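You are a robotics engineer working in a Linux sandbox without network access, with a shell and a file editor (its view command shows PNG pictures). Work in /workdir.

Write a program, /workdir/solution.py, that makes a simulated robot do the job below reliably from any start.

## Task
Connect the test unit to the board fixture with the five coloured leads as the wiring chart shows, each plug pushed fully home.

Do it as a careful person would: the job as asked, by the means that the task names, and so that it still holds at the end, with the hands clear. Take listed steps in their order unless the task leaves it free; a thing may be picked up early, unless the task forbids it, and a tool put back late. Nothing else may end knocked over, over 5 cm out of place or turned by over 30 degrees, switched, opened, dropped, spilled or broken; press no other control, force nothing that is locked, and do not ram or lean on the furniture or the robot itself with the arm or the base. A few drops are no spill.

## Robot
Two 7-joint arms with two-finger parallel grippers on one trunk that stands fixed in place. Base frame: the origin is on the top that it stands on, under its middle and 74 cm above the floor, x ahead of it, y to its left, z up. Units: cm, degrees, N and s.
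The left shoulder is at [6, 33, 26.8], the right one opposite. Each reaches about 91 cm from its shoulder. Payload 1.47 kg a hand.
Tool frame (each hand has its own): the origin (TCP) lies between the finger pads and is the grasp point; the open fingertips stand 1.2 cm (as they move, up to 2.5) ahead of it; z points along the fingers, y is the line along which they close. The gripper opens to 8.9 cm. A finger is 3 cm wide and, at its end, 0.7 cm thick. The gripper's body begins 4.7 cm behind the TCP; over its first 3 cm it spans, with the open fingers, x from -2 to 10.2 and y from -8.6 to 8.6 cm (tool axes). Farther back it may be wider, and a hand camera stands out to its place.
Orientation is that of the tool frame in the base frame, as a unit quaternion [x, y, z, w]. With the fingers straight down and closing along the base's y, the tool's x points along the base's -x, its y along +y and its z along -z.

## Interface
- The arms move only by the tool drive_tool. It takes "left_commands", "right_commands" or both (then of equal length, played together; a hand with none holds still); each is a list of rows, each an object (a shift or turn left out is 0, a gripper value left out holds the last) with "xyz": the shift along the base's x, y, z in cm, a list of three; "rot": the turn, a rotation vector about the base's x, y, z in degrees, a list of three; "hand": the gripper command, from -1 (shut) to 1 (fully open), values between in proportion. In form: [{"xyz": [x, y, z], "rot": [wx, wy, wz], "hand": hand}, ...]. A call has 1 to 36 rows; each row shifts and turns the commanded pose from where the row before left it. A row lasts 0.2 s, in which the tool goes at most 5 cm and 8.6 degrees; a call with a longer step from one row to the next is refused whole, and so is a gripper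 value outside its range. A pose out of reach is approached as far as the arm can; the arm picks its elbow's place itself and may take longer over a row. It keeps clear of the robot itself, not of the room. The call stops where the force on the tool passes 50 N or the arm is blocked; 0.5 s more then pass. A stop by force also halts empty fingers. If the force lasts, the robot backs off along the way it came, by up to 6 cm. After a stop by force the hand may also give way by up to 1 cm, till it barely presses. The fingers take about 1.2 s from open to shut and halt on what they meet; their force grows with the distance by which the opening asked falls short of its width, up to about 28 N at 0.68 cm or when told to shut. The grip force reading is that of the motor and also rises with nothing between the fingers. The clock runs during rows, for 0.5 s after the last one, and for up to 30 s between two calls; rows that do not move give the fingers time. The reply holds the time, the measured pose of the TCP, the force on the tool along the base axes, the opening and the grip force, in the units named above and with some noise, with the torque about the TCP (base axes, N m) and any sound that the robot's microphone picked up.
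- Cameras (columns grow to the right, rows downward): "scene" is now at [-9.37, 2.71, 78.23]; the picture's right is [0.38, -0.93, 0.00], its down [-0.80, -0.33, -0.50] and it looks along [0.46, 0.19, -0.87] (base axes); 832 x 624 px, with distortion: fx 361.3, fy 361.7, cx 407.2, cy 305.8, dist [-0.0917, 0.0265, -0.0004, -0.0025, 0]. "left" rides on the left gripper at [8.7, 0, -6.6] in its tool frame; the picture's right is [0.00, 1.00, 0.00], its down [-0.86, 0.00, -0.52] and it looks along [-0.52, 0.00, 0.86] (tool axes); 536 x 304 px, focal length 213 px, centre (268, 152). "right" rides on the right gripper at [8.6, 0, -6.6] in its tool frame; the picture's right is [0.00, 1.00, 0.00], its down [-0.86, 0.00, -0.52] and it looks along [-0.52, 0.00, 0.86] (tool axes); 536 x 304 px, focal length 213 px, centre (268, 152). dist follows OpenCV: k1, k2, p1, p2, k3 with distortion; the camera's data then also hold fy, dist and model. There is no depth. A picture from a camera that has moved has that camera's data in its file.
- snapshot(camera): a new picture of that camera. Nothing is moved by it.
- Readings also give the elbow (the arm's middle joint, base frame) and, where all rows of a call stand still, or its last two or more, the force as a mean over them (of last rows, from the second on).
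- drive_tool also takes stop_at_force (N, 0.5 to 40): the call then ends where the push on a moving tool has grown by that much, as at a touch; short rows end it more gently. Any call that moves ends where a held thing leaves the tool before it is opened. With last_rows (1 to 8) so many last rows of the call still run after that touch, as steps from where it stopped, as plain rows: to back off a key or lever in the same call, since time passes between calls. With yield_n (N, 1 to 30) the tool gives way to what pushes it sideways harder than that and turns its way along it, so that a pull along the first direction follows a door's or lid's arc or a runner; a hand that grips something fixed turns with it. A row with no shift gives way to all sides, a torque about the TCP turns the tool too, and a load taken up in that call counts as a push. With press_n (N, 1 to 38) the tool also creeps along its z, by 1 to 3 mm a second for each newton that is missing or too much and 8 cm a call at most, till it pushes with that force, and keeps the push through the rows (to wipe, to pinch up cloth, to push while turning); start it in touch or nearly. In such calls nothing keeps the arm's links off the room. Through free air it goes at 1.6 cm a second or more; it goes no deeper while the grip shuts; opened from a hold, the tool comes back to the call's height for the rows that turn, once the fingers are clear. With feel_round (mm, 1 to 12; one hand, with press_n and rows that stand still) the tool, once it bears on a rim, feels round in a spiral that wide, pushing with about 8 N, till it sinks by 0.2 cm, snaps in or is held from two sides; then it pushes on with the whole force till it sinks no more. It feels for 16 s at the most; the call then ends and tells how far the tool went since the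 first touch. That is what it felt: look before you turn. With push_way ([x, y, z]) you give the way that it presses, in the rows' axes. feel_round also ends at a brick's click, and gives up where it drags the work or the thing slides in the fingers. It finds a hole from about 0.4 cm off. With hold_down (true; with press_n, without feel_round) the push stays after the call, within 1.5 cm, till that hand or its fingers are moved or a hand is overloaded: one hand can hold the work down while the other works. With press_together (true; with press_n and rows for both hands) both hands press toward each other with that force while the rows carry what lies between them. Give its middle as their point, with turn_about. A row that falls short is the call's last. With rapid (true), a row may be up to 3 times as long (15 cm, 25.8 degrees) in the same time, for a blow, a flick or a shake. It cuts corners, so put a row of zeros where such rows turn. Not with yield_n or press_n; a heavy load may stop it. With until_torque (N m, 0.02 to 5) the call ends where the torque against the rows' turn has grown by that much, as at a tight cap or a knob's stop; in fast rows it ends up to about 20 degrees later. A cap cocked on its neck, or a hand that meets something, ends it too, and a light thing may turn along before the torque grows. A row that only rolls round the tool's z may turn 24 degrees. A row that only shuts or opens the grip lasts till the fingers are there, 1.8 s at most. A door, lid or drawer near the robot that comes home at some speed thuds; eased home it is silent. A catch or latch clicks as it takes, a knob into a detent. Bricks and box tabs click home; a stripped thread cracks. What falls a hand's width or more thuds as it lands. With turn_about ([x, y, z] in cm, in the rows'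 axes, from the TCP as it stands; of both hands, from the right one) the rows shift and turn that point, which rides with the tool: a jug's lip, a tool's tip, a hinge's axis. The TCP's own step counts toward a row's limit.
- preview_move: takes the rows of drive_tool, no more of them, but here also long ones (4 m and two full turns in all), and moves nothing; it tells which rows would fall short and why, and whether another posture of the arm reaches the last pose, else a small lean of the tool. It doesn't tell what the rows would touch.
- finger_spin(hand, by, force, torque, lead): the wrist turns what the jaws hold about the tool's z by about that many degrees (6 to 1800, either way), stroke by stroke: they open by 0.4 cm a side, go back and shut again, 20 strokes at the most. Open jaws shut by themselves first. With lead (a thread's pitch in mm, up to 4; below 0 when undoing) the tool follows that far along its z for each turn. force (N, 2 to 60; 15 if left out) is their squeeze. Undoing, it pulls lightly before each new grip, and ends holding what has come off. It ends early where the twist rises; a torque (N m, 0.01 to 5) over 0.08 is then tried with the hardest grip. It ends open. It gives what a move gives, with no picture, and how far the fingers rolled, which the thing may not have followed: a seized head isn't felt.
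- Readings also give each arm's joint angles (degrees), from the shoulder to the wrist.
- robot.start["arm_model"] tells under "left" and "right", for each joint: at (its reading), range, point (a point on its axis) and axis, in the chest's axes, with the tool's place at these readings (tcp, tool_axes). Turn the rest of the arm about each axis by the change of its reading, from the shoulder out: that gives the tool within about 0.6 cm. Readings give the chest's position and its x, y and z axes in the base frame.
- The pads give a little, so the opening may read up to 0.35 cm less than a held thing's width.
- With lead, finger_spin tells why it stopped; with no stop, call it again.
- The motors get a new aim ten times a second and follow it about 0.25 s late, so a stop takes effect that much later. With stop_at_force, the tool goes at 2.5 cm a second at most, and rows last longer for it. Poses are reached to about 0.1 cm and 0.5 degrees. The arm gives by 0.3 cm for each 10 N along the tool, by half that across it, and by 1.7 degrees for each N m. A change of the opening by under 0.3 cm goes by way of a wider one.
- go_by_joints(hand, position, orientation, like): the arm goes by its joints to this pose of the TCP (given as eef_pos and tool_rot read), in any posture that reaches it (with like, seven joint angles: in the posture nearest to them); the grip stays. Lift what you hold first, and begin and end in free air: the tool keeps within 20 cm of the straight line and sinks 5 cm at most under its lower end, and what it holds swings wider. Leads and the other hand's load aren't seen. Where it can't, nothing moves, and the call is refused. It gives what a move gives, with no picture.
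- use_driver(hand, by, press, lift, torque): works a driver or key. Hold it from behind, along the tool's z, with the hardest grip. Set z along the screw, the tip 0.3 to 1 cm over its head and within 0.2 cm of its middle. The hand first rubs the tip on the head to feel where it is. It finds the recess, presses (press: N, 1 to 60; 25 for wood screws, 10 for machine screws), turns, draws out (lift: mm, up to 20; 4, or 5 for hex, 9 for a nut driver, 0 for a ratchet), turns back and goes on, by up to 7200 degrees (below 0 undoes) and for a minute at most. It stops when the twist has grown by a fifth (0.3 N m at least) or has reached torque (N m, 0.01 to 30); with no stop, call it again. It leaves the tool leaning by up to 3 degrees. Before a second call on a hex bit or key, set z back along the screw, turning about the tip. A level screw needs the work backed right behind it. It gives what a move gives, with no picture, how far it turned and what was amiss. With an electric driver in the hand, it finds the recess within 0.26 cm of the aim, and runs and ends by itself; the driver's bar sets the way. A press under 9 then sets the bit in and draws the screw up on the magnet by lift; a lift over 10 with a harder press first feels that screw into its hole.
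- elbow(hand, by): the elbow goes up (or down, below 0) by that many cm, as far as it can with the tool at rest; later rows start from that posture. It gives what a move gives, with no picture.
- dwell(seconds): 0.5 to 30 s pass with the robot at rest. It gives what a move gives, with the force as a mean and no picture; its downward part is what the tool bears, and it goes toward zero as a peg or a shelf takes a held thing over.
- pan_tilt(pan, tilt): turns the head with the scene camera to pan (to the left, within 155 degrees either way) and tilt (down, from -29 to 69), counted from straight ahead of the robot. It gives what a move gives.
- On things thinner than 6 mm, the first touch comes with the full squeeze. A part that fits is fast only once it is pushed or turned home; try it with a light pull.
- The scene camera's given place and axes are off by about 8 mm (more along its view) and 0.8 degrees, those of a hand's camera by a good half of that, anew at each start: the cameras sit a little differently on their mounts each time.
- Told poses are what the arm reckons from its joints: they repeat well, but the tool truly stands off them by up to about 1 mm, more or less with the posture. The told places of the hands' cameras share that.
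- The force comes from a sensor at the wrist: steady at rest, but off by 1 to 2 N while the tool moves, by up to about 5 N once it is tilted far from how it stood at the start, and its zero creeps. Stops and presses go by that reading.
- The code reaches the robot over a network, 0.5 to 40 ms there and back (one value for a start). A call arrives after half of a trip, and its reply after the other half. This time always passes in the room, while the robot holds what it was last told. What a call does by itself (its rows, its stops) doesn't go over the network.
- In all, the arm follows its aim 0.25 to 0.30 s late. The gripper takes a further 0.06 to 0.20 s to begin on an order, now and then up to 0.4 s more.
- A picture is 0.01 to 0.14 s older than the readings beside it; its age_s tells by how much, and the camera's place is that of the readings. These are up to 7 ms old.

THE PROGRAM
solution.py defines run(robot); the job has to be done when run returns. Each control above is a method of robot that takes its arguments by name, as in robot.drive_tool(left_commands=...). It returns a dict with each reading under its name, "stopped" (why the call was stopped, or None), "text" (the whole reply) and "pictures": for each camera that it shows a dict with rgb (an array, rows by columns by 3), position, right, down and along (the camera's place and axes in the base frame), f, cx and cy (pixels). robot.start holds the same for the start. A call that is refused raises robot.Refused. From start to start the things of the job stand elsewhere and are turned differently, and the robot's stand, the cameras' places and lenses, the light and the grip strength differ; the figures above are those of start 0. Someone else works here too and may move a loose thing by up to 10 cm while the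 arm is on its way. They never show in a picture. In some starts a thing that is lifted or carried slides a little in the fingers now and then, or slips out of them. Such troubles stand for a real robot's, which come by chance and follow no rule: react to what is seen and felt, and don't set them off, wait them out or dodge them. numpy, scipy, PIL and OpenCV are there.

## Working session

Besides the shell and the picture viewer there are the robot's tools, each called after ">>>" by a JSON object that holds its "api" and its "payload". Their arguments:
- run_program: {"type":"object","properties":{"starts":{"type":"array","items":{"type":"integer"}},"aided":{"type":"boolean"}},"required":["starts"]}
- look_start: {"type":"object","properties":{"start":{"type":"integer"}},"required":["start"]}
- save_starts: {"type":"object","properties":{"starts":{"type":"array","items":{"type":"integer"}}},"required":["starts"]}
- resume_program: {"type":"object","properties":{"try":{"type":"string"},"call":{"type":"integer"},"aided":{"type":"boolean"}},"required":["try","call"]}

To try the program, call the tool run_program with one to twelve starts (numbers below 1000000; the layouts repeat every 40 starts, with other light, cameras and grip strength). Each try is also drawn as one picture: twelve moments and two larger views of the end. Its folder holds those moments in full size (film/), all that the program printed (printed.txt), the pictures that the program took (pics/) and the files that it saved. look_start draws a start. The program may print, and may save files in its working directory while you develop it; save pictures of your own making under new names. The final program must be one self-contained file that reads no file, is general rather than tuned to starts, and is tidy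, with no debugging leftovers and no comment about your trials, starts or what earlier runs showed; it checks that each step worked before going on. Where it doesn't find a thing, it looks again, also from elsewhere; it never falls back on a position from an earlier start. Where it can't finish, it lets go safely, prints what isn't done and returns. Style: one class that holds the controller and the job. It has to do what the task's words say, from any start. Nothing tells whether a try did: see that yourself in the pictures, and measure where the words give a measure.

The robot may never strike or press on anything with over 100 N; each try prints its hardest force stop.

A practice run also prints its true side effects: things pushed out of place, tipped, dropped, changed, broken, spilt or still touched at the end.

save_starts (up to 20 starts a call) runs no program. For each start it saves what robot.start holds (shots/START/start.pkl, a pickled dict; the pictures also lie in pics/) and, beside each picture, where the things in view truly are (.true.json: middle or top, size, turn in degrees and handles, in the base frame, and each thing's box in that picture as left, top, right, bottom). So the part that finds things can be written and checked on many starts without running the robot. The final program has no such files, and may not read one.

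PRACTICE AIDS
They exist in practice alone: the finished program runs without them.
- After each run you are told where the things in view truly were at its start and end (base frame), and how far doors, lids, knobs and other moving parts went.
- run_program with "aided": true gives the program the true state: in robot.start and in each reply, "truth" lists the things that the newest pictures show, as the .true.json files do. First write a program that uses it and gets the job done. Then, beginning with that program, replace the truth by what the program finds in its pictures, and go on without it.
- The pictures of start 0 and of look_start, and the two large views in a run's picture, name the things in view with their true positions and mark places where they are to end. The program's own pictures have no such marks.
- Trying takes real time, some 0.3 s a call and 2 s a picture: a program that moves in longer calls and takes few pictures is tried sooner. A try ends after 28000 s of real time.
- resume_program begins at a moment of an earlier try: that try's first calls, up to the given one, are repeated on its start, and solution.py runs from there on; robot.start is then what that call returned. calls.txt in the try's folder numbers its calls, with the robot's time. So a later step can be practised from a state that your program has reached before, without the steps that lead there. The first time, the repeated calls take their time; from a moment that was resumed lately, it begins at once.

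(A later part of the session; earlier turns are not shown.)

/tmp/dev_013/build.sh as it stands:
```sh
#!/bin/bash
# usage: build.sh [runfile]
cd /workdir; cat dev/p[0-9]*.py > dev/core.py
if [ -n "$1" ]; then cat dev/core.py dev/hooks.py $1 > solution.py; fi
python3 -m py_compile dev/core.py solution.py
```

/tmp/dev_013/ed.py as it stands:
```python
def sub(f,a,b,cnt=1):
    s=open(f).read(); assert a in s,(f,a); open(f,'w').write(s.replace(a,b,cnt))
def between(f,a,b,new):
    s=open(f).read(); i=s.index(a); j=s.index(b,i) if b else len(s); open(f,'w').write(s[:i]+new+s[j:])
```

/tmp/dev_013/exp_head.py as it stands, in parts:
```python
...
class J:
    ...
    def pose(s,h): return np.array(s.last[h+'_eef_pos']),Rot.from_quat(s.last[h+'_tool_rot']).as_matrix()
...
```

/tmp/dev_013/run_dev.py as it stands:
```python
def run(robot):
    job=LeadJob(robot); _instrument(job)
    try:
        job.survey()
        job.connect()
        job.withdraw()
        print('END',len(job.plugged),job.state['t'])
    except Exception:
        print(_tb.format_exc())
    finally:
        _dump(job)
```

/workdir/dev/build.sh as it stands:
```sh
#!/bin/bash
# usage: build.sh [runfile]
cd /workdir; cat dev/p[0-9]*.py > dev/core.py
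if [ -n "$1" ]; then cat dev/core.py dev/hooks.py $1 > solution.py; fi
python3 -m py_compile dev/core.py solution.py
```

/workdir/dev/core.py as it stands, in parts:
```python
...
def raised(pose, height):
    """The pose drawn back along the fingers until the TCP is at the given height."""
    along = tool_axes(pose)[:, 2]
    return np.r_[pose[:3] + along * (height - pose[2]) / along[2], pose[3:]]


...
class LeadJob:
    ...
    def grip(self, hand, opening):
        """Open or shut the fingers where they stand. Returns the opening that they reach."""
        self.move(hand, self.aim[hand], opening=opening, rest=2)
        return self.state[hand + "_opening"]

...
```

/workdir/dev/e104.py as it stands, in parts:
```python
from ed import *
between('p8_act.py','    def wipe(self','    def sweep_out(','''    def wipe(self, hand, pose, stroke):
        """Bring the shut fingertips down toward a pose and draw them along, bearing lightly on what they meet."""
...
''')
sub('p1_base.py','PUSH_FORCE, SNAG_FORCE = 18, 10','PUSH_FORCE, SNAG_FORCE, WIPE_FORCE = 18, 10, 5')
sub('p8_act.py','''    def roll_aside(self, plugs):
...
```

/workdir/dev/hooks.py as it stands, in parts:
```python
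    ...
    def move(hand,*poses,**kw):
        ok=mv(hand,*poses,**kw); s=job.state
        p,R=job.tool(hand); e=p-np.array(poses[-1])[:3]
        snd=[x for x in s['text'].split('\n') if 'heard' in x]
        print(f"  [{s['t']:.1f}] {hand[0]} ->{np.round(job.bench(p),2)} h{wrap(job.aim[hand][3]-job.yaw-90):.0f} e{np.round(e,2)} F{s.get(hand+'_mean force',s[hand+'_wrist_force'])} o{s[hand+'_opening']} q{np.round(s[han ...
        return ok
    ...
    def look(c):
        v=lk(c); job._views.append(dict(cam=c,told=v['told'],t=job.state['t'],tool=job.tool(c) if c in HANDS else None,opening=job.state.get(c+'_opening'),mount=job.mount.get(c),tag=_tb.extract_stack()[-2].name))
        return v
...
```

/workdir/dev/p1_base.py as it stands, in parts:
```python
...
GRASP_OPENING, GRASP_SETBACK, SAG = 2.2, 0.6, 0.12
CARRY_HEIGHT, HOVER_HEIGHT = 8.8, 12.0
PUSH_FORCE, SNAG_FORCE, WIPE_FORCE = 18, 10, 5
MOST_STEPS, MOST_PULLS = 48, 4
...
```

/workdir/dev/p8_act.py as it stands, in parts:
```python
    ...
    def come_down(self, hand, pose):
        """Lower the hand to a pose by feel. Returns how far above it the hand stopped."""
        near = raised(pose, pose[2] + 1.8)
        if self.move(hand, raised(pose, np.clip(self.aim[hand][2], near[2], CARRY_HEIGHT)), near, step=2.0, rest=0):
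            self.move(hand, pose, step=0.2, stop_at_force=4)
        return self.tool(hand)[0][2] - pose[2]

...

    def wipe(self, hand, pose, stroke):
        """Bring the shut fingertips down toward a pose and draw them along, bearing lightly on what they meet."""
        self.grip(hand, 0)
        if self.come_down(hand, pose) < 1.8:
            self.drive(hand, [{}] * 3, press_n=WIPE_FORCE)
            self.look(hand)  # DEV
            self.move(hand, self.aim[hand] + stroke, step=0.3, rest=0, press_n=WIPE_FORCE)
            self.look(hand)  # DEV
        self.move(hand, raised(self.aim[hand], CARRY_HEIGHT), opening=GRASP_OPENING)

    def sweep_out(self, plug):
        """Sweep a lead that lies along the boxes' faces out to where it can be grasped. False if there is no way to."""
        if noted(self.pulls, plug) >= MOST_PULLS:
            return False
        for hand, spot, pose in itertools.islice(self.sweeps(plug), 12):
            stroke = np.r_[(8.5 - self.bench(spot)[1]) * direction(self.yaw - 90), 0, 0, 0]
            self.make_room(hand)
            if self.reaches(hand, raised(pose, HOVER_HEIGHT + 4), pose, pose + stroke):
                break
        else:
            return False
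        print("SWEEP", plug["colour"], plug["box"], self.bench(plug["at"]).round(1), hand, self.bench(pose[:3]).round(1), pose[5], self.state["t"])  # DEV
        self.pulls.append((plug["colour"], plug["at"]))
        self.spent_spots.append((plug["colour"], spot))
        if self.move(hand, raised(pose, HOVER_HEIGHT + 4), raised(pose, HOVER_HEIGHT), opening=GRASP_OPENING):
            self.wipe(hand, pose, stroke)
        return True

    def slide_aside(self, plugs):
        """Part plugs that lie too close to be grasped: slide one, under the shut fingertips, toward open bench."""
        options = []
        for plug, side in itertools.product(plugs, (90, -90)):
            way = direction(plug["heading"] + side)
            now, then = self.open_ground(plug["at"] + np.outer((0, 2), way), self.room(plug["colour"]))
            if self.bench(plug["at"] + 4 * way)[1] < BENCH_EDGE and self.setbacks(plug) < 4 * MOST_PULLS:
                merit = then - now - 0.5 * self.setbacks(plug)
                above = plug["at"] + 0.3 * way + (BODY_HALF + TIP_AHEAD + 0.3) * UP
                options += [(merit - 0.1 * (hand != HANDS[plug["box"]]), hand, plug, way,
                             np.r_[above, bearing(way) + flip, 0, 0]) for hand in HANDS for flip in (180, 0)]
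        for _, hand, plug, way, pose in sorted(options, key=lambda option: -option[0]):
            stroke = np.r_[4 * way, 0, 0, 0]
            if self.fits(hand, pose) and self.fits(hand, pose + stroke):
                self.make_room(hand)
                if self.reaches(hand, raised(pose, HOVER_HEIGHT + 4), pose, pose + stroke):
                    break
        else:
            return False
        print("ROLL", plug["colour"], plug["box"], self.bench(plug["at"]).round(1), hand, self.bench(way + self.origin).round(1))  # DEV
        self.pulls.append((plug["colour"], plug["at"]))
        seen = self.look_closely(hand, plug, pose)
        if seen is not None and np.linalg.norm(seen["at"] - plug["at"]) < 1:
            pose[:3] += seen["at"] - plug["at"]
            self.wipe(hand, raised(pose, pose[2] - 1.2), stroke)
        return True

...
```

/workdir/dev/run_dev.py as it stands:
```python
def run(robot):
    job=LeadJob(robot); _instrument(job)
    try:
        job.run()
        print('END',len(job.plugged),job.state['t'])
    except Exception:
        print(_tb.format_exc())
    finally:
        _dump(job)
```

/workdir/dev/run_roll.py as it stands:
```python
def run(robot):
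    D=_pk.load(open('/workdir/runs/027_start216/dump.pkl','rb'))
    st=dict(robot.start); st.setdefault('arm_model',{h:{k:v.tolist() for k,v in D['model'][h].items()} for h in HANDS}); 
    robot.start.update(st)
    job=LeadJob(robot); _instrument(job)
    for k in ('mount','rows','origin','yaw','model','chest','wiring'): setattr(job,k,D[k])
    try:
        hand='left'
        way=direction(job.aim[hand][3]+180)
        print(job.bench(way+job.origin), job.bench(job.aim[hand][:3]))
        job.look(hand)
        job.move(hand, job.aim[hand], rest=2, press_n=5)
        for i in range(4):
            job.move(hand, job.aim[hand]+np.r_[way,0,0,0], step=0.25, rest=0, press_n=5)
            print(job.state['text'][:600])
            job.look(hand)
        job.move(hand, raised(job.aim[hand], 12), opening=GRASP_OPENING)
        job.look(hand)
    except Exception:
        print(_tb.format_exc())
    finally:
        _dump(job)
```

>>> {"api": "run_program", "payload": {"starts": [233,273,241,232,238,256,203,289,255,247]}}

```text
start 233: the program ran to its end; ended at 532 s after 286 calls; force stops 0; side effects: none; picture: runs/029_start233/film.png
truly, at the start (base frame, cm): yellow test lead middle [38.2, 2.7, 0.3]; yellow plug middle [21.7, -15.0, 0.7], turned 90.0 degrees; yellow plug middle [54.7, 20.4, 0.7], turned 30.0 degrees; red test lead middle [42.8, 12.9, 0.3]; red plug middle [25.5, -4.0, 0.7], turned 39.0 degrees; red plug middle [60.2, 29.7, 0.7], turned 4.0 degrees; green test lead middle [33.8, 9.1, 0.3]; green plug middle [17.1, -8.4, 0.7], turned 34.0 degrees; green plug middle [50.5, 26.6, 0.7], turned 45.0 degrees; black test lead middle [23.4, 14.6, 0.3]; black plug middle [6.6, -2.8, 0.7], turned 27.0 degrees; black plug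 middle [40.2, 32.1, 0.7], turned 52.0 degrees; blue test lead middle [33.7, 22.2, 0.3]; blue plug middle [16.0, 5.7, 0.7], turned 16.0 degrees; blue plug middle [51.2, 38.8, 0.7], turned 46.0 degrees; wiring chart middle [36.3, 70.6, 13.3], turned 27.0 degrees
truly, at the end (base frame, cm): yellow test lead middle [34.9, 11.2, 2.1]; yellow plug middle [19.3, 12.5, 4.0], turned -27.0 degrees; yellow plug middle [34.3, 27.5, 4.0], turned 123.0 degrees; red test lead middle [30.7, 8.3, 1.8]; red plug middle [14.0, 7.1, 4.0], turned 55.0 degrees; red plug middle [31.6, 24.8, 4.0], turned 90.0 degrees; green test lead middle [40.6, 17.0, 1.9]; green plug middle [24.7, 17.9, 4.0], turned -105.0 degrees; green plug middle [39.7, 32.9, 4.0], turned 45.0 degrees; black test lead middle [34.1, 12.3, 1.8]; black plug middle [16.6, 9.8, 4.0], turned -123.0 degrees; black plug middle [37.0, 30.1, 4.0], turned 29.0 degrees; blue test lead middle [39.6, 17.7, 1.8]; blue plug middle [22.0, 15.2, 4.0], turned -135.0 degrees; blue plug middle [42.4, 35.6, 4.0], turned -140.0 degrees

start 273: the program ran to its end; ended at 508 s after 279 calls; force stops 0; side effects: none; picture: runs/029_start273/film.png
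truly, at the start (base frame, cm): yellow test lead middle [38.2, 2.7, 0.3]; yellow plug middle [21.7, -15.0, 0.7], turned 90.0 degrees; yellow plug middle [54.7, 20.4, 0.7], turned 30.0 degrees; red test lead middle [42.8, 12.9, 0.3]; red plug middle [25.5, -4.0, 0.7], turned 39.0 degrees; red plug middle [60.2, 29.7, 0.7], turned 4.0 degrees; green test lead middle [33.8, 9.1, 0.3]; green plug middle [17.1, -8.4, 0.7], turned 34.0 degrees; green plug middle [50.5, 26.6, 0.7], turned 45.0 degrees; black test lead middle [23.4, 14.6, 0.3]; black plug middle [6.6, -2.8, 0.7], turned 27.0 degrees; black plug middle [40.2, 32.1, 0.7], turned 52.0 degrees; blue test lead middle [33.7, 22.2, 0.3]; blue plug middle [16.0, 5.7, 0.7], turned 16.0 degrees; blue plug middle [51.2, 38.8, 0.7], turned 46.0 degrees
truly, at the end (base frame, cm): yellow test lead middle [34.2, 11.2, 2.2]; yellow plug middle [19.3, 12.5, 4.0], turned -137.0 degrees; yellow plug middle [34.3, 27.5, 4.0], turned 89.0 degrees; red test lead middle [30.9, 8.6, 1.8]; red plug middle [13.9, 7.1, 4.0], turned 111.0 degrees; red plug middle [31.6, 24.8, 4.0], turned 88.0 degrees; green test lead middle [40.3, 16.7, 1.9]; green plug middle [24.7, 17.9, 4.0], turned -119.0 degrees; green plug middle [39.7, 32.8, 4.0], turned 27.0 degrees; black test lead middle [34.1, 12.3, 1.8]; black plug middle [16.6, 9.8, 4.0], turned -130.0 degrees; black plug middle [37.0, 30.1, 4.0], turned -51.0 degrees; blue test lead middle [39.6, 17.7, 1.8]; blue plug middle [22.0, 15.2, 4.0], turned -136.0 degrees; blue plug middle [42.4, 35.5, 4.0], turned 75.0 degrees

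start 241: the program ran to its end; ended at 523 s after 276 calls; force stops 0; side effects: none; picture: runs/029_start241/film.png
truly, at the start (base frame, cm): yellow test lead middle [47.6, 9.2, 0.3]; yellow plug middle [29.4, -5.0, 0.7], turned 71.0 degrees; yellow plug middle [65.0, 24.9, 0.7], turned 61.0 degrees; red test lead middle [40.6, 6.3, 0.4]; red plug middle [20.6, -7.2, 0.7], turned -10.0 degrees; red plug middle [60.6, 19.7, 0.7], turned 77.0 degrees; green test lead middle [42.8, 34.4, 0.3]; green plug middle [25.6, 17.5, 0.7], turned 14.0 degrees; green plug middle [60.6, 50.7, 0.7], turned -16.0 degrees; black test lead middle [35.7, 21.8, 0.3]; black plug middle [15.0, 9.2, 0.7], turned -9.0 degrees; black plug middle [55.7, 35.2, 0.7], turned 55.0 degrees; blue test lead middle [42.9, 29.3, 0.5]; blue plug middle [27.4, 11.5, 0.7], turned -85.0 degrees; blue plug middle [54.4, 50.3, 0.7], turned 50.0 degrees; wiring chart middle [50.4, 79.0, 13.3], turned 32.0 degrees
truly, at the end (base frame, cm): yellow test lead middle [42.1, 18.4, 1.9]; yellow plug middle [26.4, 19.6, 4.0], turned -83.0 degrees; yellow plug middle [41.4, 34.5, 4.0], turned 49.0 degrees; red test lead middle [37.7, 14.8, 1.8]; red plug middle [21.0, 14.2, 4.0], turned -81.0 degrees; red plug middle [38.8, 31.8, 4.0], turned 41.0 degrees; green test lead middle [48.9, 26.1, 1.7]; green plug middle [31.8, 24.9, 4.0], turned -124.0 degrees; green plug middle [46.8, 39.9, 4.0], turned 163.0 degrees; black test lead middle [41.4, 19.5, 1.8]; black plug middle [23.7, 16.9, 4.0], turned -133.0 degrees; black plug middle [44.1, 37.2, 4.0], turned -76.0 degrees; blue test lead middle [46.7, 24.8, 1.8]; blue plug middle [29.1, 22.3, 4.0], turned -121.0 degrees; blue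 plug middle [49.4, 42.6, 4.0], turned 42.0 degrees

start 232: the program ran to its end; ended at 644 s after 338 calls; force stops 0; side effects: none; picture: runs/029_start232/film.png
truly, at the start (base frame, cm): yellow test lead middle [47.4, 14.6, 0.3]; yellow plug middle [31.3, -3.4, 0.7], turned 91.0 degrees; yellow plug middle [63.6, 32.6, 0.7], turned 32.0 degrees; red test lead middle [22.5, 11.5, 0.3]; red plug middle [6.2, -6.4, 0.7], turned 102.0 degrees; red plug middle [38.8, 29.4, 0.7], turned 4.0 degrees; green test lead middle [38.7, 12.9, 0.3]; green plug middle [20.9, -3.6, 0.7], turned 30.0 degrees; green plug middle [56.5, 29.2, 0.7], turned 42.0 degrees; black test lead middle [33.6, 25.9, 0.3]; black plug middle [17.3, 8.0, 0.7], turned 33.0 degrees; black plug middle [49.9, 43.8, 0.7], turned 53.0 degrees; blue test lead middle [31.1, 18.0, 0.3]; blue plug middle [12.9, 2.0, 0.7], turned 39.0 degrees; blue plug middle [49.0, 34.2, 0.7], turned 59.0 degrees; wiring chart middle [38.9, 67.2, 13.3], turned 27.0 degrees
truly, at the end (base frame, cm): yellow test lead middle [35.8, 12.2, 1.9]; yellow plug middle [19.3, 12.5, 4.0], turned -139.0 degrees; yellow plug middle [34.4, 27.5, 4.0], turned -145.0 degrees; red test lead middle [31.3, 8.5, 1.9]; red plug middle [13.9, 7.1, 4.0], turned -123.0 degrees; red plug middle [31.7, 24.8, 4.0], turned -44.0 degrees; green test lead middle [40.6, 17.2, 2.0]; green plug middle [24.7, 17.9, 4.0], turned -129.0 degrees; green plug middle [39.7, 32.8, 4.0], turned 118.0 degrees; black test lead middle [34.6, 12.8, 1.8]; black plug middle [16.6, 9.8, 4.0], turned -133.0 degrees; black plug middle [37.1, 30.1, 4.0], turned -120.0 degrees; blue test lead middle [39.7, 17.7, 2.1]; blue plug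 middle [22.0, 15.2, 4.0], turned -140.0 degrees; blue plug middle [42.4, 35.5, 4.0], turned -131.0 degrees

start 238: the program ran to its end; ended at 591 s after 308 calls; force stops 0; side effects: none; picture: runs/029_start238/film.png
truly, at the start (base frame, cm): yellow test lead middle [53.0, 17.4, 0.3]; yellow plug middle [36.8, -0.5, 0.7], turned 91.0 degrees; yellow plug middle [69.3, 35.3, 0.7], turned 31.0 degrees; red test lead middle [44.6, 14.4, 0.3]; red plug middle [28.0, -3.1, 0.7], turned 41.0 degrees; red plug middle [61.4, 31.9, 0.7], turned 6.0 degrees; green test lead middle [43.9, 28.0, 0.3]; green plug middle [23.9, 14.6, 0.7], turned 21.0 degrees; green plug middle [64.5, 40.4, 0.7], turned 25.0 degrees; black test lead middle [27.0, 20.1, 0.3]; black plug middle [9.2, 3.8, 0.7], turned 30.0 degrees; black plug middle [44.9, 36.5, 0.7], turned 45.0 degrees; blue test lead middle [48.1, 28.6, 0.4]; blue plug middle [30.9, 14.0, 0.7], turned 70.0 degrees; blue plug middle [61.4, 48.0, 0.7], turned 144.0 degrees; wiring chart middle [49.5, 77.4, 13.3], turned 40.0 degrees
truly, at the end (base frame, cm): yellow test lead middle [42.0, 18.3, 2.0]; yellow plug middle [26.4, 19.6, 4.0], turned -127.0 degrees; yellow plug middle [41.4, 34.5, 4.0], turned 179.0 degrees; red test lead middle [37.9, 15.1, 1.8]; red plug middle [21.0, 14.2, 4.0], turned -83.0 degrees; red plug middle [38.7, 31.9, 4.0], turned 24.0 degrees; green test lead middle [48.3, 25.3, 1.9]; green plug middle [31.8, 24.9, 4.0], turned -130.0 degrees; green plug middle [46.8, 39.9, 4.0], turned 161.0 degrees; black test lead middle [41.2, 19.4, 1.8]; black plug middle [23.7, 16.9, 4.0], turned -129.0 degrees; black plug middle [44.1, 37.2, 4.0], turned 83.0 degrees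; blue test lead middle [46.7, 24.7, 2.0]; blue plug middle [29.1, 22.3, 4.0], turned -116.0 degrees; blue plug middle [49.4, 42.6, 4.0], turned -143.0 degrees

start 256: the program ran to its end; ended at 551 s after 288 calls; force stops 0; side effects: none; picture: runs/029_start256/film.png
truly, at the start (base frame, cm): yellow test lead middle [55.4, 18.7, 0.3]; yellow plug middle [37.9, 3.1, 0.7], turned 77.0 degrees; yellow plug middle [71.0, 37.0, 0.7], turned 83.0 degrees; red test lead middle [46.7, 15.6, 0.4]; red plug middle [30.4, -2.1, 0.7], turned 168.0 degrees; red plug middle [64.4, 31.8, 0.7], turned 26.0 degrees; green test lead middle [43.0, 12.3, 0.3]; green plug middle [23.6, -2.2, 0.7], turned 179.0 degrees; green plug middle [63.6, 24.9, 0.7], turned 25.0 degrees; black test lead middle [32.2, 17.1, 0.3]; black plug middle [13.5, 1.7, 0.7], turned 21.0 degrees; black plug middle [50.8, 32.5, 0.7], turned 45.0 degrees; blue test lead middle [28.9, 21.4, 0.3]; blue plug middle [10.3, 5.9, 0.7], turned 12.0 degrees; blue plug middle [47.4, 37.0, 0.7], turned 43.0 degrees; wiring chart middle [48.7, 78.1, 13.3], turned 38.0 degrees
truly, at the end (base frame, cm): yellow test lead middle [43.5, 20.0, 1.9]; yellow plug middle [26.4, 19.6, 4.0], turned -159.0 degrees; yellow plug middle [41.4, 34.5, 4.0], turned -179.0 degrees; red test lead middle [38.1, 15.3, 1.8]; red plug middle [21.0, 14.2, 4.0], turned -67.0 degrees; red plug middle [38.7, 31.9, 4.0], turned 8.0 degrees; green test lead middle [45.1, 22.7, 2.2]; green plug middle [31.8, 24.9, 4.0], turned -136.0 degrees; green plug middle [46.8, 39.9, 4.0], turned 125.0 degrees; black test lead middle [40.6, 21.2, 1.9]; black plug middle [23.7, 16.9, 4.0], turned -111.0 degrees; black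 plug middle [44.1, 37.2, 4.0], turned 106.0 degrees; blue test lead middle [46.8, 25.1, 1.8]; blue plug middle [29.1, 22.3, 4.0], turned -136.0 degrees; blue plug middle [49.4, 42.6, 4.0], turned -171.0 degrees

start 203: the program ran to its end; ended at 488 s after 259 calls; force stops 0; side effects: none; picture: runs/029_start203/film.png
truly, at the start (base frame, cm): yellow test lead middle [42.6, 2.2, 0.3]; yellow plug middle [26.2, -15.6, 0.7], turned 93.0 degrees; yellow plug middle [58.9, 20.1, 0.7], turned 26.0 degrees; red test lead middle [32.8, -0.5, 0.3]; red plug middle [19.7, -20.5, 0.7], turned 139.0 degrees; red plug middle [47.5, 18.5, 0.7], turned 43.0 degrees; green test lead middle [41.2, 9.9, 0.4]; green plug middle [26.3, -9.0, 0.7], turned 51.0 degrees; green plug middle [56.0, 28.8, 0.7], turned 94.0 degrees; black test lead middle [23.8, 7.3, 0.3]; black plug middle [6.6, -9.7, 0.7], turned 26.0 degrees; black plug middle [41.0, 24.4, 0.7], turned 50.0 degrees; blue test lead middle [29.2, 14.7, 0.3]; blue plug middle [11.7, -2.1, 0.7], turned 16.0 degrees; blue plug middle [46.6, 31.5, 0.7], turned 47.0 degrees; wiring chart middle [44.0, 70.7, 13.3], turned 35.0 degrees
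truly, at the end (base frame, cm): yellow test lead middle [35.2, 11.5, 2.0]; yellow plug middle [19.3, 12.5, 4.0], turned -93.0 degrees; yellow plug middle [34.3, 27.5, 4.0], turned 56.0 degrees; red test lead middle [30.8, 8.0, 1.9]; red plug middle [13.9, 7.1, 4.0], turned 39.0 degrees; red plug middle [31.6, 24.8, 4.0], turned 41.0 degrees; green test lead middle [41.2, 17.7, 1.9]; green plug middle [24.7, 17.9, 4.0], turned -140.0 degrees; green plug middle [39.7, 32.8, 4.0], turned 149.0 degrees; black test lead middle [34.4, 12.5, 1.9]; black plug middle [16.6, 9.8, 4.0], turned -109.0 degrees; black plug middle [37.0, 30.2, 4.0], turned 60.0 degrees; blue test lead middle [39.6, 17.7, 1.8]; blue plug middle [22.0, 15.2, 4.0], turned -139.0 degrees; blue plug middle [42.4, 35.5, 4.0], turned 66.0 degrees

start 289: the program ran to its end; ended at 519 s after 281 calls; force stops 0; side effects: none; picture: runs/029_start289/film.png
truly, at the start (base frame, cm): yellow test lead middle [45.4, 23.0, 0.3]; yellow plug middle [28.2, 6.0, 0.7], turned 90.0 degrees; yellow plug middle [62.6, 40.1, 0.7], turned 24.0 degrees; red test lead middle [33.2, 3.8, 0.3]; red plug middle [15.0, -12.0, 0.7], turned -37.0 degrees; red plug middle [51.6, 19.6, 0.7], turned 41.0 degrees; green test lead middle [42.7, 9.3, 0.3]; green plug middle [29.3, -10.9, 0.7], turned 37.0 degrees; green plug middle [56.2, 29.4, 0.7], turned 137.0 degrees; black test lead middle [33.0, 17.7, 0.4]; black plug middle [19.5, -2.3, 0.7], turned 59.0 degrees; black plug middle [45.7, 38.3, 0.7], turned 67.0 degrees; blue test lead middle [33.9, 21.6, 0.3]; blue plug middle [16.4, 4.8, 0.7], turned -10.0 degrees; blue plug middle [51.4, 38.3, 0.7], turned 25.0 degrees; wiring chart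 middle [36.5, 62.0, 13.3], turned 33.0 degrees
truly, at the end (base frame, cm): yellow test lead middle [34.5, 11.0, 1.8]; yellow plug middle [19.3, 12.5, 4.0], turned 102.0 degrees; yellow plug middle [34.3, 27.5, 4.0], turned 99.0 degrees; red test lead middle [30.6, 7.7, 2.0]; red plug middle [13.9, 7.1, 4.0], turned 42.0 degrees; red plug middle [31.6, 24.8, 4.0], turned -142.0 degrees; green test lead middle [40.6, 17.0, 1.9]; green plug middle [24.7, 17.9, 4.0], turned -131.0 degrees; green plug middle [39.7, 32.9, 4.0], turned 177.0 degrees; black test lead middle [34.6, 12.8, 1.9]; black plug middle [16.6, 9.8, 4.0], turned -146.0 degrees; black plug middle [37.0, 30.2, 4.0], turned -156.0 degrees; blue test lead middle [39.4, 17.7, 1.8]; blue plug middle [22.0, 15.2, 4.0], turned -136.0 degrees; blue plug middle [42.4, 35.5, 4.0], turned -170.0 degrees; wiring chart middle [36.5, 62.0, 13.3], turned 33.0 degrees

start 255: the program ran to its end; ended at 572 s after 296 calls; force stops 0; side effects: none; picture: runs/029_start255/film.png
truly, at the start (base frame, cm): yellow test lead middle [44.1, 6.2, 0.3]; yellow plug middle [25.5, -9.3, 0.7], turned 83.0 degrees; yellow plug middle [62.6, 21.7, 0.7], turned 23.0 degrees; red test lead middle [35.3, 6.7, 0.3]; red plug middle [16.3, -8.3, 0.7], turned 33.0 degrees; red plug middle [54.3, 21.7, 0.7], turned -2.0 degrees; green test lead middle [42.0, 24.3, 0.3]; green plug middle [21.9, 11.0, 0.7], turned -109.0 degrees; green plug middle [61.7, 38.3, 0.7], turned 23.0 degrees; black test lead middle [26.8, 11.6, 0.3]; black plug middle [8.4, -4.0, 0.7], turned -7.0 degrees; black plug middle [44.2, 28.4, 0.7], turned 50.0 degrees; blue test lead middle [34.4, 21.5, 0.5]; blue plug middle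 [16.8, 4.9, 0.9], turned -42.0 degrees; blue plug middle [52.4, 37.3, 0.7], turned 104.0 degrees; wiring chart middle [40.6, 72.0, 13.3], turned 21.0 degrees
truly, at the end (base frame, cm): yellow test lead middle [35.1, 11.4, 1.9]; yellow plug middle [19.3, 12.5, 4.0], turned -126.0 degrees; yellow plug middle [34.3, 27.5, 4.0], turned 0.0 degrees; red test lead middle [30.6, 7.8, 1.8]; red plug middle [13.9, 7.1, 4.0], turned 43.0 degrees; red plug middle [31.6, 24.8, 4.0], turned 42.0 degrees; green test lead middle [41.8, 19.0, 1.8]; green plug middle [24.7, 17.9, 4.0], turned -131.0 degrees; green plug middle [39.7, 32.9, 4.0], turned 152.0 degrees; black test lead middle [34.5, 12.6, 1.9]; black plug middle [16.6, 9.8, 4.0], turned -112.0 degrees; black plug middle [37.0, 30.2, 4.0], turned 8.0 degrees; blue test lead middle [39.6, 17.6, 1.9]; blue plug middle [22.0, 15.2, 4.0], turned -138.0 degrees; blue plug middle [42.4, 35.5, 4.0], turned -135.0 degrees

start 247: the program ran to its end; ended at 481 s after 263 calls; force stops 0; side effects: none; picture: runs/029_start247/film.png
truly, at the start (base frame, cm): yellow test lead middle [50.3, 17.1, 0.3]; yellow plug middle [33.2, -0.1, 0.7], turned 88.0 degrees; yellow plug middle [67.4, 34.2, 0.7], turned 29.0 degrees; red test lead middle [39.3, 0.7, 0.3]; red plug middle [22.2, -16.4, 0.7], turned 40.0 degrees; red plug middle [56.4, 17.9, 0.7], turned 5.0 degrees; green test lead middle [33.6, 16.7, 0.4]; green plug middle [22.4, -4.6, 0.7], turned 113.0 degrees; green plug middle [46.0, 37.4, 0.7], turned 24.0 degrees; black test lead middle [31.0, 10.5, 0.3]; black plug middle [13.4, -5.6, 0.7], turned 21.0 degrees; black plug middle [48.3, 27.2, 0.7], turned 42.0 degrees; blue test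 lead middle [36.7, 20.8, 0.3]; blue plug middle [18.7, 5.0, 0.7], turned 8.0 degrees; blue plug middle [54.5, 37.1, 0.7], turned 39.0 degrees; wiring chart middle [41.6, 69.7, 13.3], turned 27.0 degrees
truly, at the end (base frame, cm): yellow test lead middle [34.9, 11.2, 1.9]; yellow plug middle [19.3, 12.5, 4.0], turned -134.0 degrees; yellow plug middle [34.3, 27.5, 4.0], turned 69.0 degrees; red test lead middle [30.9, 7.9, 2.1]; red plug middle [13.9, 7.1, 4.0], turned 40.0 degrees; red plug middle [31.6, 24.8, 4.0], turned 36.0 degrees; green test lead middle [40.8, 17.3, 1.8]; green plug middle [24.7, 17.9, 4.0], turned -174.0 degrees; green plug middle [39.7, 32.9, 4.0], turned 2.0 degrees; black test lead middle [34.3, 12.4, 2.0]; black plug middle [16.6, 9.8, 4.0], turned -126.0 degrees; black plug middle [37.0, 30.1, 4.0], turned 29.0 degrees; blue test lead middle [39.8, 17.9, 1.8]; blue plug middle [22.0, 15.2, 4.0], turned 39.0 degrees; blue plug middle [42.4, 35.5, 4.0], turned 114.0 degrees
```

```bash
cd /workdir; python3 dev/sl.py 29 | cut -c1-200; grep -A8 -h -E "^(SWEEP|ROLL)" runs/029_start*/log.txt | sed 's/q\[[^]]*\]//' | grep -E "SWEEP|ROLL|o0.0" | cut -c1-120 | awk '/SWEEP|ROLL/{c=0} {c++; if(c==1||c>=4) print}'
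```

```text
== 203 
372 ROLL red 0 [-29.4 23.8] left [-0.1 -1. 0.]
END 10 487.7
(10 plain)
== 232 
51 SWEEP blue 0 [-24.2 4.1] right [-12. 3. 2.6] -36.0 51.0
83 H red1 [12.3 3.8] L (180, 0, -18)
88 H red1 [12.2 3.8] L (180, -12, -13)
105 SWEEP red 1 [12.3 3.7] left [7.5 4.5 2.7] -26.0 105.0
135 H red1 [12.7 7.6] L  NO[0.03 -0.12 0.36] rocked True -3.9
178 H black1 [28.7 0.9] L (0, 0, 8) NO[0.01 -0.07 0.36] rocked True -5.4
226 PULL blue 0 [-23.3 7.9] left [2.2 11.7] [6.7 15.4]
250 PULL blue 0 [-23.3 7.9] left [4.8 11.1] [9.4 14.6]
438 H red0 [-32.7 6.4] L (0, 0, -13) put down at [-24.2 18.8 3.]
END 10 644.5
(8 plain)
== 233 
54 SWEEP black 1 [15.9 2.1] left [10.5 2.4 2.6] -36.0 53.5
167 H black1 [15.7 9.1] L  NO[0.01 0.17 0.2] rocked True -3.3
359 H yellow0 [-30. 22.4] R (0, 14, 0)
372 H yellow0 [-30. 22.4] L  put down at [-21.8 14.3 3.]
END 10 531.6
(9 plain)
== 238 
53 SWEEP black 1 [12.3 2.3] left [7.5 2.4 2.6] -36.0 53.1
86 H green0 [-17.7 3.] R (0, 0, -18) !left the tool@96 caught 0.0 0.0
111 SWEEP green 0 [-17.5 2.4] right [-13.5 2.9 2.6] -36.0 110.7
142 H green0 [-18.3 8.3] R (180, 0, 0) put down at [-19.9 14.2 3.]
END 10 591.2
(10 plain)
== 241 
52 SWEEP green 0 [-14.3 2.3] right [-9. 2.4 2.6] -36.0 52.2
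84 PULL green 0 [-14.4 7.2] left [25.9 3.1] [31.1 5.6]
119 H black1 [19.1 10.9] L  NO[-0.06 0.12 0.13] rocked True -2.6
END 10 523.1
(9 plain)
== 247 
52 SWEEP green 1 [23.7 2.6] left [19.5 2.9 2.7] -26.0 52.5
124 H black1 [18.1 11.4] L  NO[0.08 -0.05 0.15] rocked True -5.0
280 H blue1 [32.2 9.1] L  NO[0.04 0.07 0.09] rocked True -2.2
END 10 481.2
(8 plain)
== 255 
50 SWEEP green 0 [-11.5 4.4] right [-7.5 4.5 2.7] -26.0 50.5
118 H blue0 [-19. 6.] R (0, 0, -8) NO[-0.01 0.69 0.39] rocked True 2.8
167 H black0 [-31.6 5.5] L (0, 0, -18) put down at [-29. 18.9 3.]
452 PULL black 0 [-25.8 19.] right [-14.8 19.4] [-12.2 16.5]
END 10 572.0
(9 plain)
== 256 
101 SWEEP blue 1 [21.8 1.] left [16.5 2.4 2.6] -36.0 100.6
176 H black1 [14.8 11.] L 
393 H yellow1 [25.6 21.3] L (0, -12, -13) put down at [22. 16.6 3.2]
END 10 551.2
(10 plain)
== 273 
49 SWEEP black 1 [15.9 2.1] left [10.5 2.4 2.6] -36.0 48.8
350 H yellow0 [-30.1 22.3] R (0, 14, 0)
395 PULL yellow 1 [21.4 20.1] left [15. 21.5] [13.7 15.6]
424 H yellow1 [19.8 13.2] L  NO[0.03 0.37 0.13] rocked True 1.6
END 10 507.5
(9 plain)
== 289 
54 SWEEP black 1 [24.1 1.6] left [19.5 2.6 2.6] -36.0 54.0
171 H black1 [25.2 8.1] L  NO[0.04 0.22 0.11] rocked True -0.2
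285 H red1 [15.1 19.1] L  NO[0. 0.24 0.15] rocked True -1.1
408 PULL yellow 1 [27.8 13.6] left [22.8 14.4] [17.8 15.1]
END 10 518.8
(8 plain)
ROLL red 0 [-29.4  23.8   0.6] left [-0.1 -1.   0. ]
  [382.3] l ->[-29.58  23.62   3.81] h-173 e[ 0.03 -0.    0.91] F[-0.1, 0.5, 0.9] o0.0  NOT-ARRIVED stopped in row 7 (le
  [386.8] l ->[-30.    19.93   3.79] h-173 e[ 0.23 -0.14 -0.02] F[2.5, -1.5, 5.4] o0.0    
SWEEP blue 0 [-24.2   4.1   0.6] right [-12.    3.    2.6] -36.0 51.0
  [61.6] r ->[-12.03   2.99   2.61] h90 e[-0.03 -0.    0.03] F[0.3, 0.0, 0.6] o0.0    
  [67.8] r ->[-11.72   7.53   2.19] h90 e[-0.92  1.31 -0.08] F[-7.7, 6.5, 17.5] o0.0  NOT-ARRIVED  
SWEEP red 1 [12.3  3.7  0.6] left [7.5 4.5 2.7] -26.0 105.0
  [115.0] l ->[7.55 4.55 2.77] h90 e[0.05 0.01 0.07] F[-0.1, 0.0, -0.2] o0.0    
  [119.8] l ->[7.6  8.68 2.58] h90 e[-0.16  0.24 -0.08] F[-2.8, 3.9, 9.3] o0.0    
SWEEP black 1 [15.9  2.1  0.6] left [10.5  2.4  2.6] -36.0 53.5
  [64.4] l ->[10.47  2.42  2.64] h90 e[-0.02 -0.03  0.06] F[-0.4, -0.1, -0.3] o0.0    
  [70.9] l ->[10.64  8.15  2.19] h90 e[-0.62  0.8  -0.09] F[-7.8, 7.6, 17.1] o0.0  NOT-ARRIVED  
SWEEP black 1 [12.3  2.3  0.6] left [7.5 2.4 2.6] -36.0 53.1
  [63.7] l ->[7.49 2.32 2.62] h90 e[-0.04  0.02  0.04] F[0.5, 0.4, -0.6] o0.0    
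  [70.3] l ->[7.7  8.28 2.21] h90 e[-0.31  0.65 -0.06] F[-6.8, 7.6, 16.1] o0.0  NOT-ARRIVED  
SWEEP green 0 [-17.5   2.4   0.6] right [-13.5   2.9   2.6] -36.0 110.7
  [121.6] r ->[-13.56   2.84   2.61] h90 e[-0.06 -0.03  0.03] F[-0.6, -0.3, -0.5] o0.0    
  [127.7] r ->[-13.33   7.79   2.18] h90 e[-0.86  1.07 -0.18] F[-5.3, 4.7, 14.2] o0.0  NOT-ARRIVED  
SWEEP green 0 [-14.3   2.3   0.6] right [-9.   2.4  2.6] -36.0 52.2
  [63.1] r ->[-9.05  2.37  2.59] h90 e[-0.03 -0.04  0.01] F[0.1, 0.0, -0.1] o0.0    
  [69.6] r ->[-8.81  7.34  2.18] h91 e[-1.08  1.34 -0.04] F[-7.1, 6.7, 16.2] o0.0  NOT-ARRIVED  
SWEEP green 1 [23.7  2.6  0.6] left [19.5  2.9  2.7] -26.0 52.5
  [62.6] l ->[19.45  2.93  2.75] h90 e[-0.04 -0.03  0.05] F[0.5, -0.4, -0.1] o0.0  NOT-ARRIVED stopped in row 12 (left h
  [68.3] l ->[19.67  8.12  2.37] h90 e[-0.47  0.65 -0.09] F[-4.2, 4.7, 9.8] o0.0  NOT-ARRIVED  
SWEEP green 0 [-11.5   4.4   0.6] right [-7.5  4.5  2.7] -26.0 50.5
  [60.4] r ->[-7.49  4.47  2.66] h90 e[-0.03  0.05 -0.04] F[0.6, 0.3, 0.1] o0.0    
  [65.2] r ->[-7.37  7.95  2.38] h90 e[-0.47  0.59 -0.04] F[-3.2, 4.4, 9.5] o0.0  NOT-ARRIVED  
SWEEP blue 1 [21.8  1.   0.6] left [16.5  2.4  2.6] -36.0 100.6
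  [111.7] l ->[16.58  2.4   2.64] h90 e[0.08 0.03 0.06] F[0.2, -0.3, 0.7] o0.0    
  [118.3] l ->[16.85  8.56  2.26] h90 e[-0.33  0.72 -0.22] F[-4.0, 4.9, 12.7] o0.0  NOT-ARRIVED  
SWEEP black 1 [15.9  2.1  0.6] left [10.5  2.4  2.6] -36.0 48.8
  [59.1] l ->[10.51  2.44  2.69] h90 e[ 0.02 -0.01  0.11] F[0.0, -0.3, 0.1] o0.0    
  [65.6] l ->[10.63  8.18  2.24] h90 e[-0.62  0.78 -0.09] F[-5.8, 6.0, 15.2] o0.0  NOT-ARRIVED  
SWEEP black 1 [24.1  1.6  0.6] left [19.5  2.6  2.6] -36.0 54.0
  [64.9] l ->[19.58  2.54  2.57] h90 e[ 0.04  0.08 -0.01] F[0.1, -0.1, 0.3] o0.0    
  [71.1] l ->[19.81  8.3   2.22] h90 e[-0.48  0.83 -0.2 ] F[-6.3, 6.6, 15.8] o0.0  NOT-ARRIVED  
```

```bash
cd /workdir/dev && cat > e105.py <<'EOF'
from ed import *
between('p8_act.py','    def wipe(self','    def sweep_out(','''    def wipe(self, hand, pose, stroke, **options):
        """Bring the shut fingertips down toward a pose, by feel, and draw them along."""
        self.grip(hand, 0)
        if self.come_down(hand, pose) < 1.8:
            self.look(hand)  # DEV
            self.move(hand, self.aim[hand], self.aim[hand] + stroke, step=0.3, rest=0, **options)
            self.look(hand)  # DEV
        self.move(hand, raised(self.aim[hand], CARRY_HEIGHT), opening=GRASP_OPENING)

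''')
sub('p1_base.py','PUSH_FORCE, SNAG_FORCE, WIPE_FORCE = 18, 10, 5','PUSH_FORCE, SNAG_FORCE, SLIDE_FORCE = 18, 10, 5')
sub('p8_act.py','self.wipe(hand, pose, stroke)','self.wipe(hand, pose, stroke, stop_at_force=SNAG_FORCE)')
sub('p8_act.py','self.wipe(hand, raised(pose, pose[2] - 1.2), stroke)','self.wipe(hand, raised(pose, pose[2] - 1.2), stroke, press_n=SLIDE_FORCE)')
EOF
python3 e105.py && cd /workdir && python3 - <<'EOF'
s=open('dev/run_roll.py').read()
i=s.index("        job.move(hand, job.aim[hand], rest=2, press_n=5)"); j=s.index("        job.move(hand, raised(job.aim[hand], 12)")
s=s[:i]+"        job.move(hand, job.aim[hand], job.aim[hand]+np.r_[4*way,0,0,0], step=0.3, rest=0, press_n=5)\n        job.look(hand)\n"+s[j:]
open('dev/run_roll.py','w').write(s)
EOF
dev/build.sh dev/run_roll.py
```

```text
(no output)
```

>>> {"api": "resume_program", "payload": {"try": "027_start216", "call": 249}}

```text
start 216: the program ran to its end; ended at 484 s after 5 calls; force stops 0; side effects: none; picture: runs/030_start216/film.png
truly, at the start (base frame, cm): yellow test lead middle [55.4, 18.7, 0.3]; yellow plug middle [37.9, 3.1, 0.7], turned 77.0 degrees; yellow plug middle [71.0, 37.0, 0.7], turned 83.0 degrees; red test lead middle [46.7, 15.6, 0.4]; red plug middle [30.4, -2.1, 0.7], turned 168.0 degrees; red plug middle [64.4, 31.8, 0.7], turned 26.0 degrees; green test lead middle [43.0, 12.3, 0.3]; green plug middle [23.6, -2.2, 0.7], turned 179.0 degrees; green plug middle [63.6, 24.9, 0.7], turned 25.0 degrees; black test lead middle [32.2, 17.1, 0.3]; black plug middle [13.5, 1.7, 0.7], turned 21.0 degrees; black plug middle [50.8, 32.5, 0.7], turned 45.0 degrees; blue test lead middle [28.9, 21.4, 0.3]; blue plug middle [10.3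, 5.9, 0.7], turned 12.0 degrees; blue plug middle [47.4, 37.0, 0.7], turned 43.0 degrees; wiring chart middle [48.7, 78.1, 13.3], turned 38.0 degrees
truly, at the end (base frame, cm): yellow test lead middle [46.3, 21.4, 1.4]; yellow plug middle [26.4, 19.6, 4.0], turned -160.0 degrees; yellow plug middle [61.9, 38.1, 0.7], turned -55.0 degrees; red test lead middle [37.8, 15.0, 1.9]; red plug middle [21.0, 14.2, 4.0], turned -67.0 degrees; red plug middle [38.7, 31.9, 4.0], turned -34.0 degrees; green test lead middle [47.9, 22.0, 1.1]; green plug middle [31.7, 24.9, 4.0], turned -134.0 degrees; green plug middle [65.2, 35.4, 0.7], turned 27.0 degrees; black test lead middle [41.5, 19.6, 1.9]; black plug middle [23.7, 16.9, 4.0], turned -142.0 degrees; black plug middle [44.1, 37.3, 4.0], turned -150.0 degrees; blue test lead middle [46.5, 24.7, 1.9]; blue plug middle [29.1, 22.3, 4.0], turned -137.0 degrees; blue plug middle [49.4, 42.6, 4.0], turned 179.0 degrees
```

```bash
cd /workdir && cut -c1-150 runs/030_start216/log.txt; dev/build.sh dev/run_dev.py
```

```text
[-0.11702318  0.99312918  0.        ] [25.94667704 15.14555921  3.78      ]
  [483.3] l ->[25.53 19.06  3.81] h-7 e[-0.    0.07  0.03] F[-1.2, 1.6, 4.3] o0.0 q[ -8  38   8  96  -8  46 -48]   
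  [484.4] l ->[25.46 19.1  11.87] h-7 e[-0.01 -0.02 -0.13] F[0.0, -0.2, 0.1] o2.2 q[ -9  31  10  93  -6  56 -49]   
```

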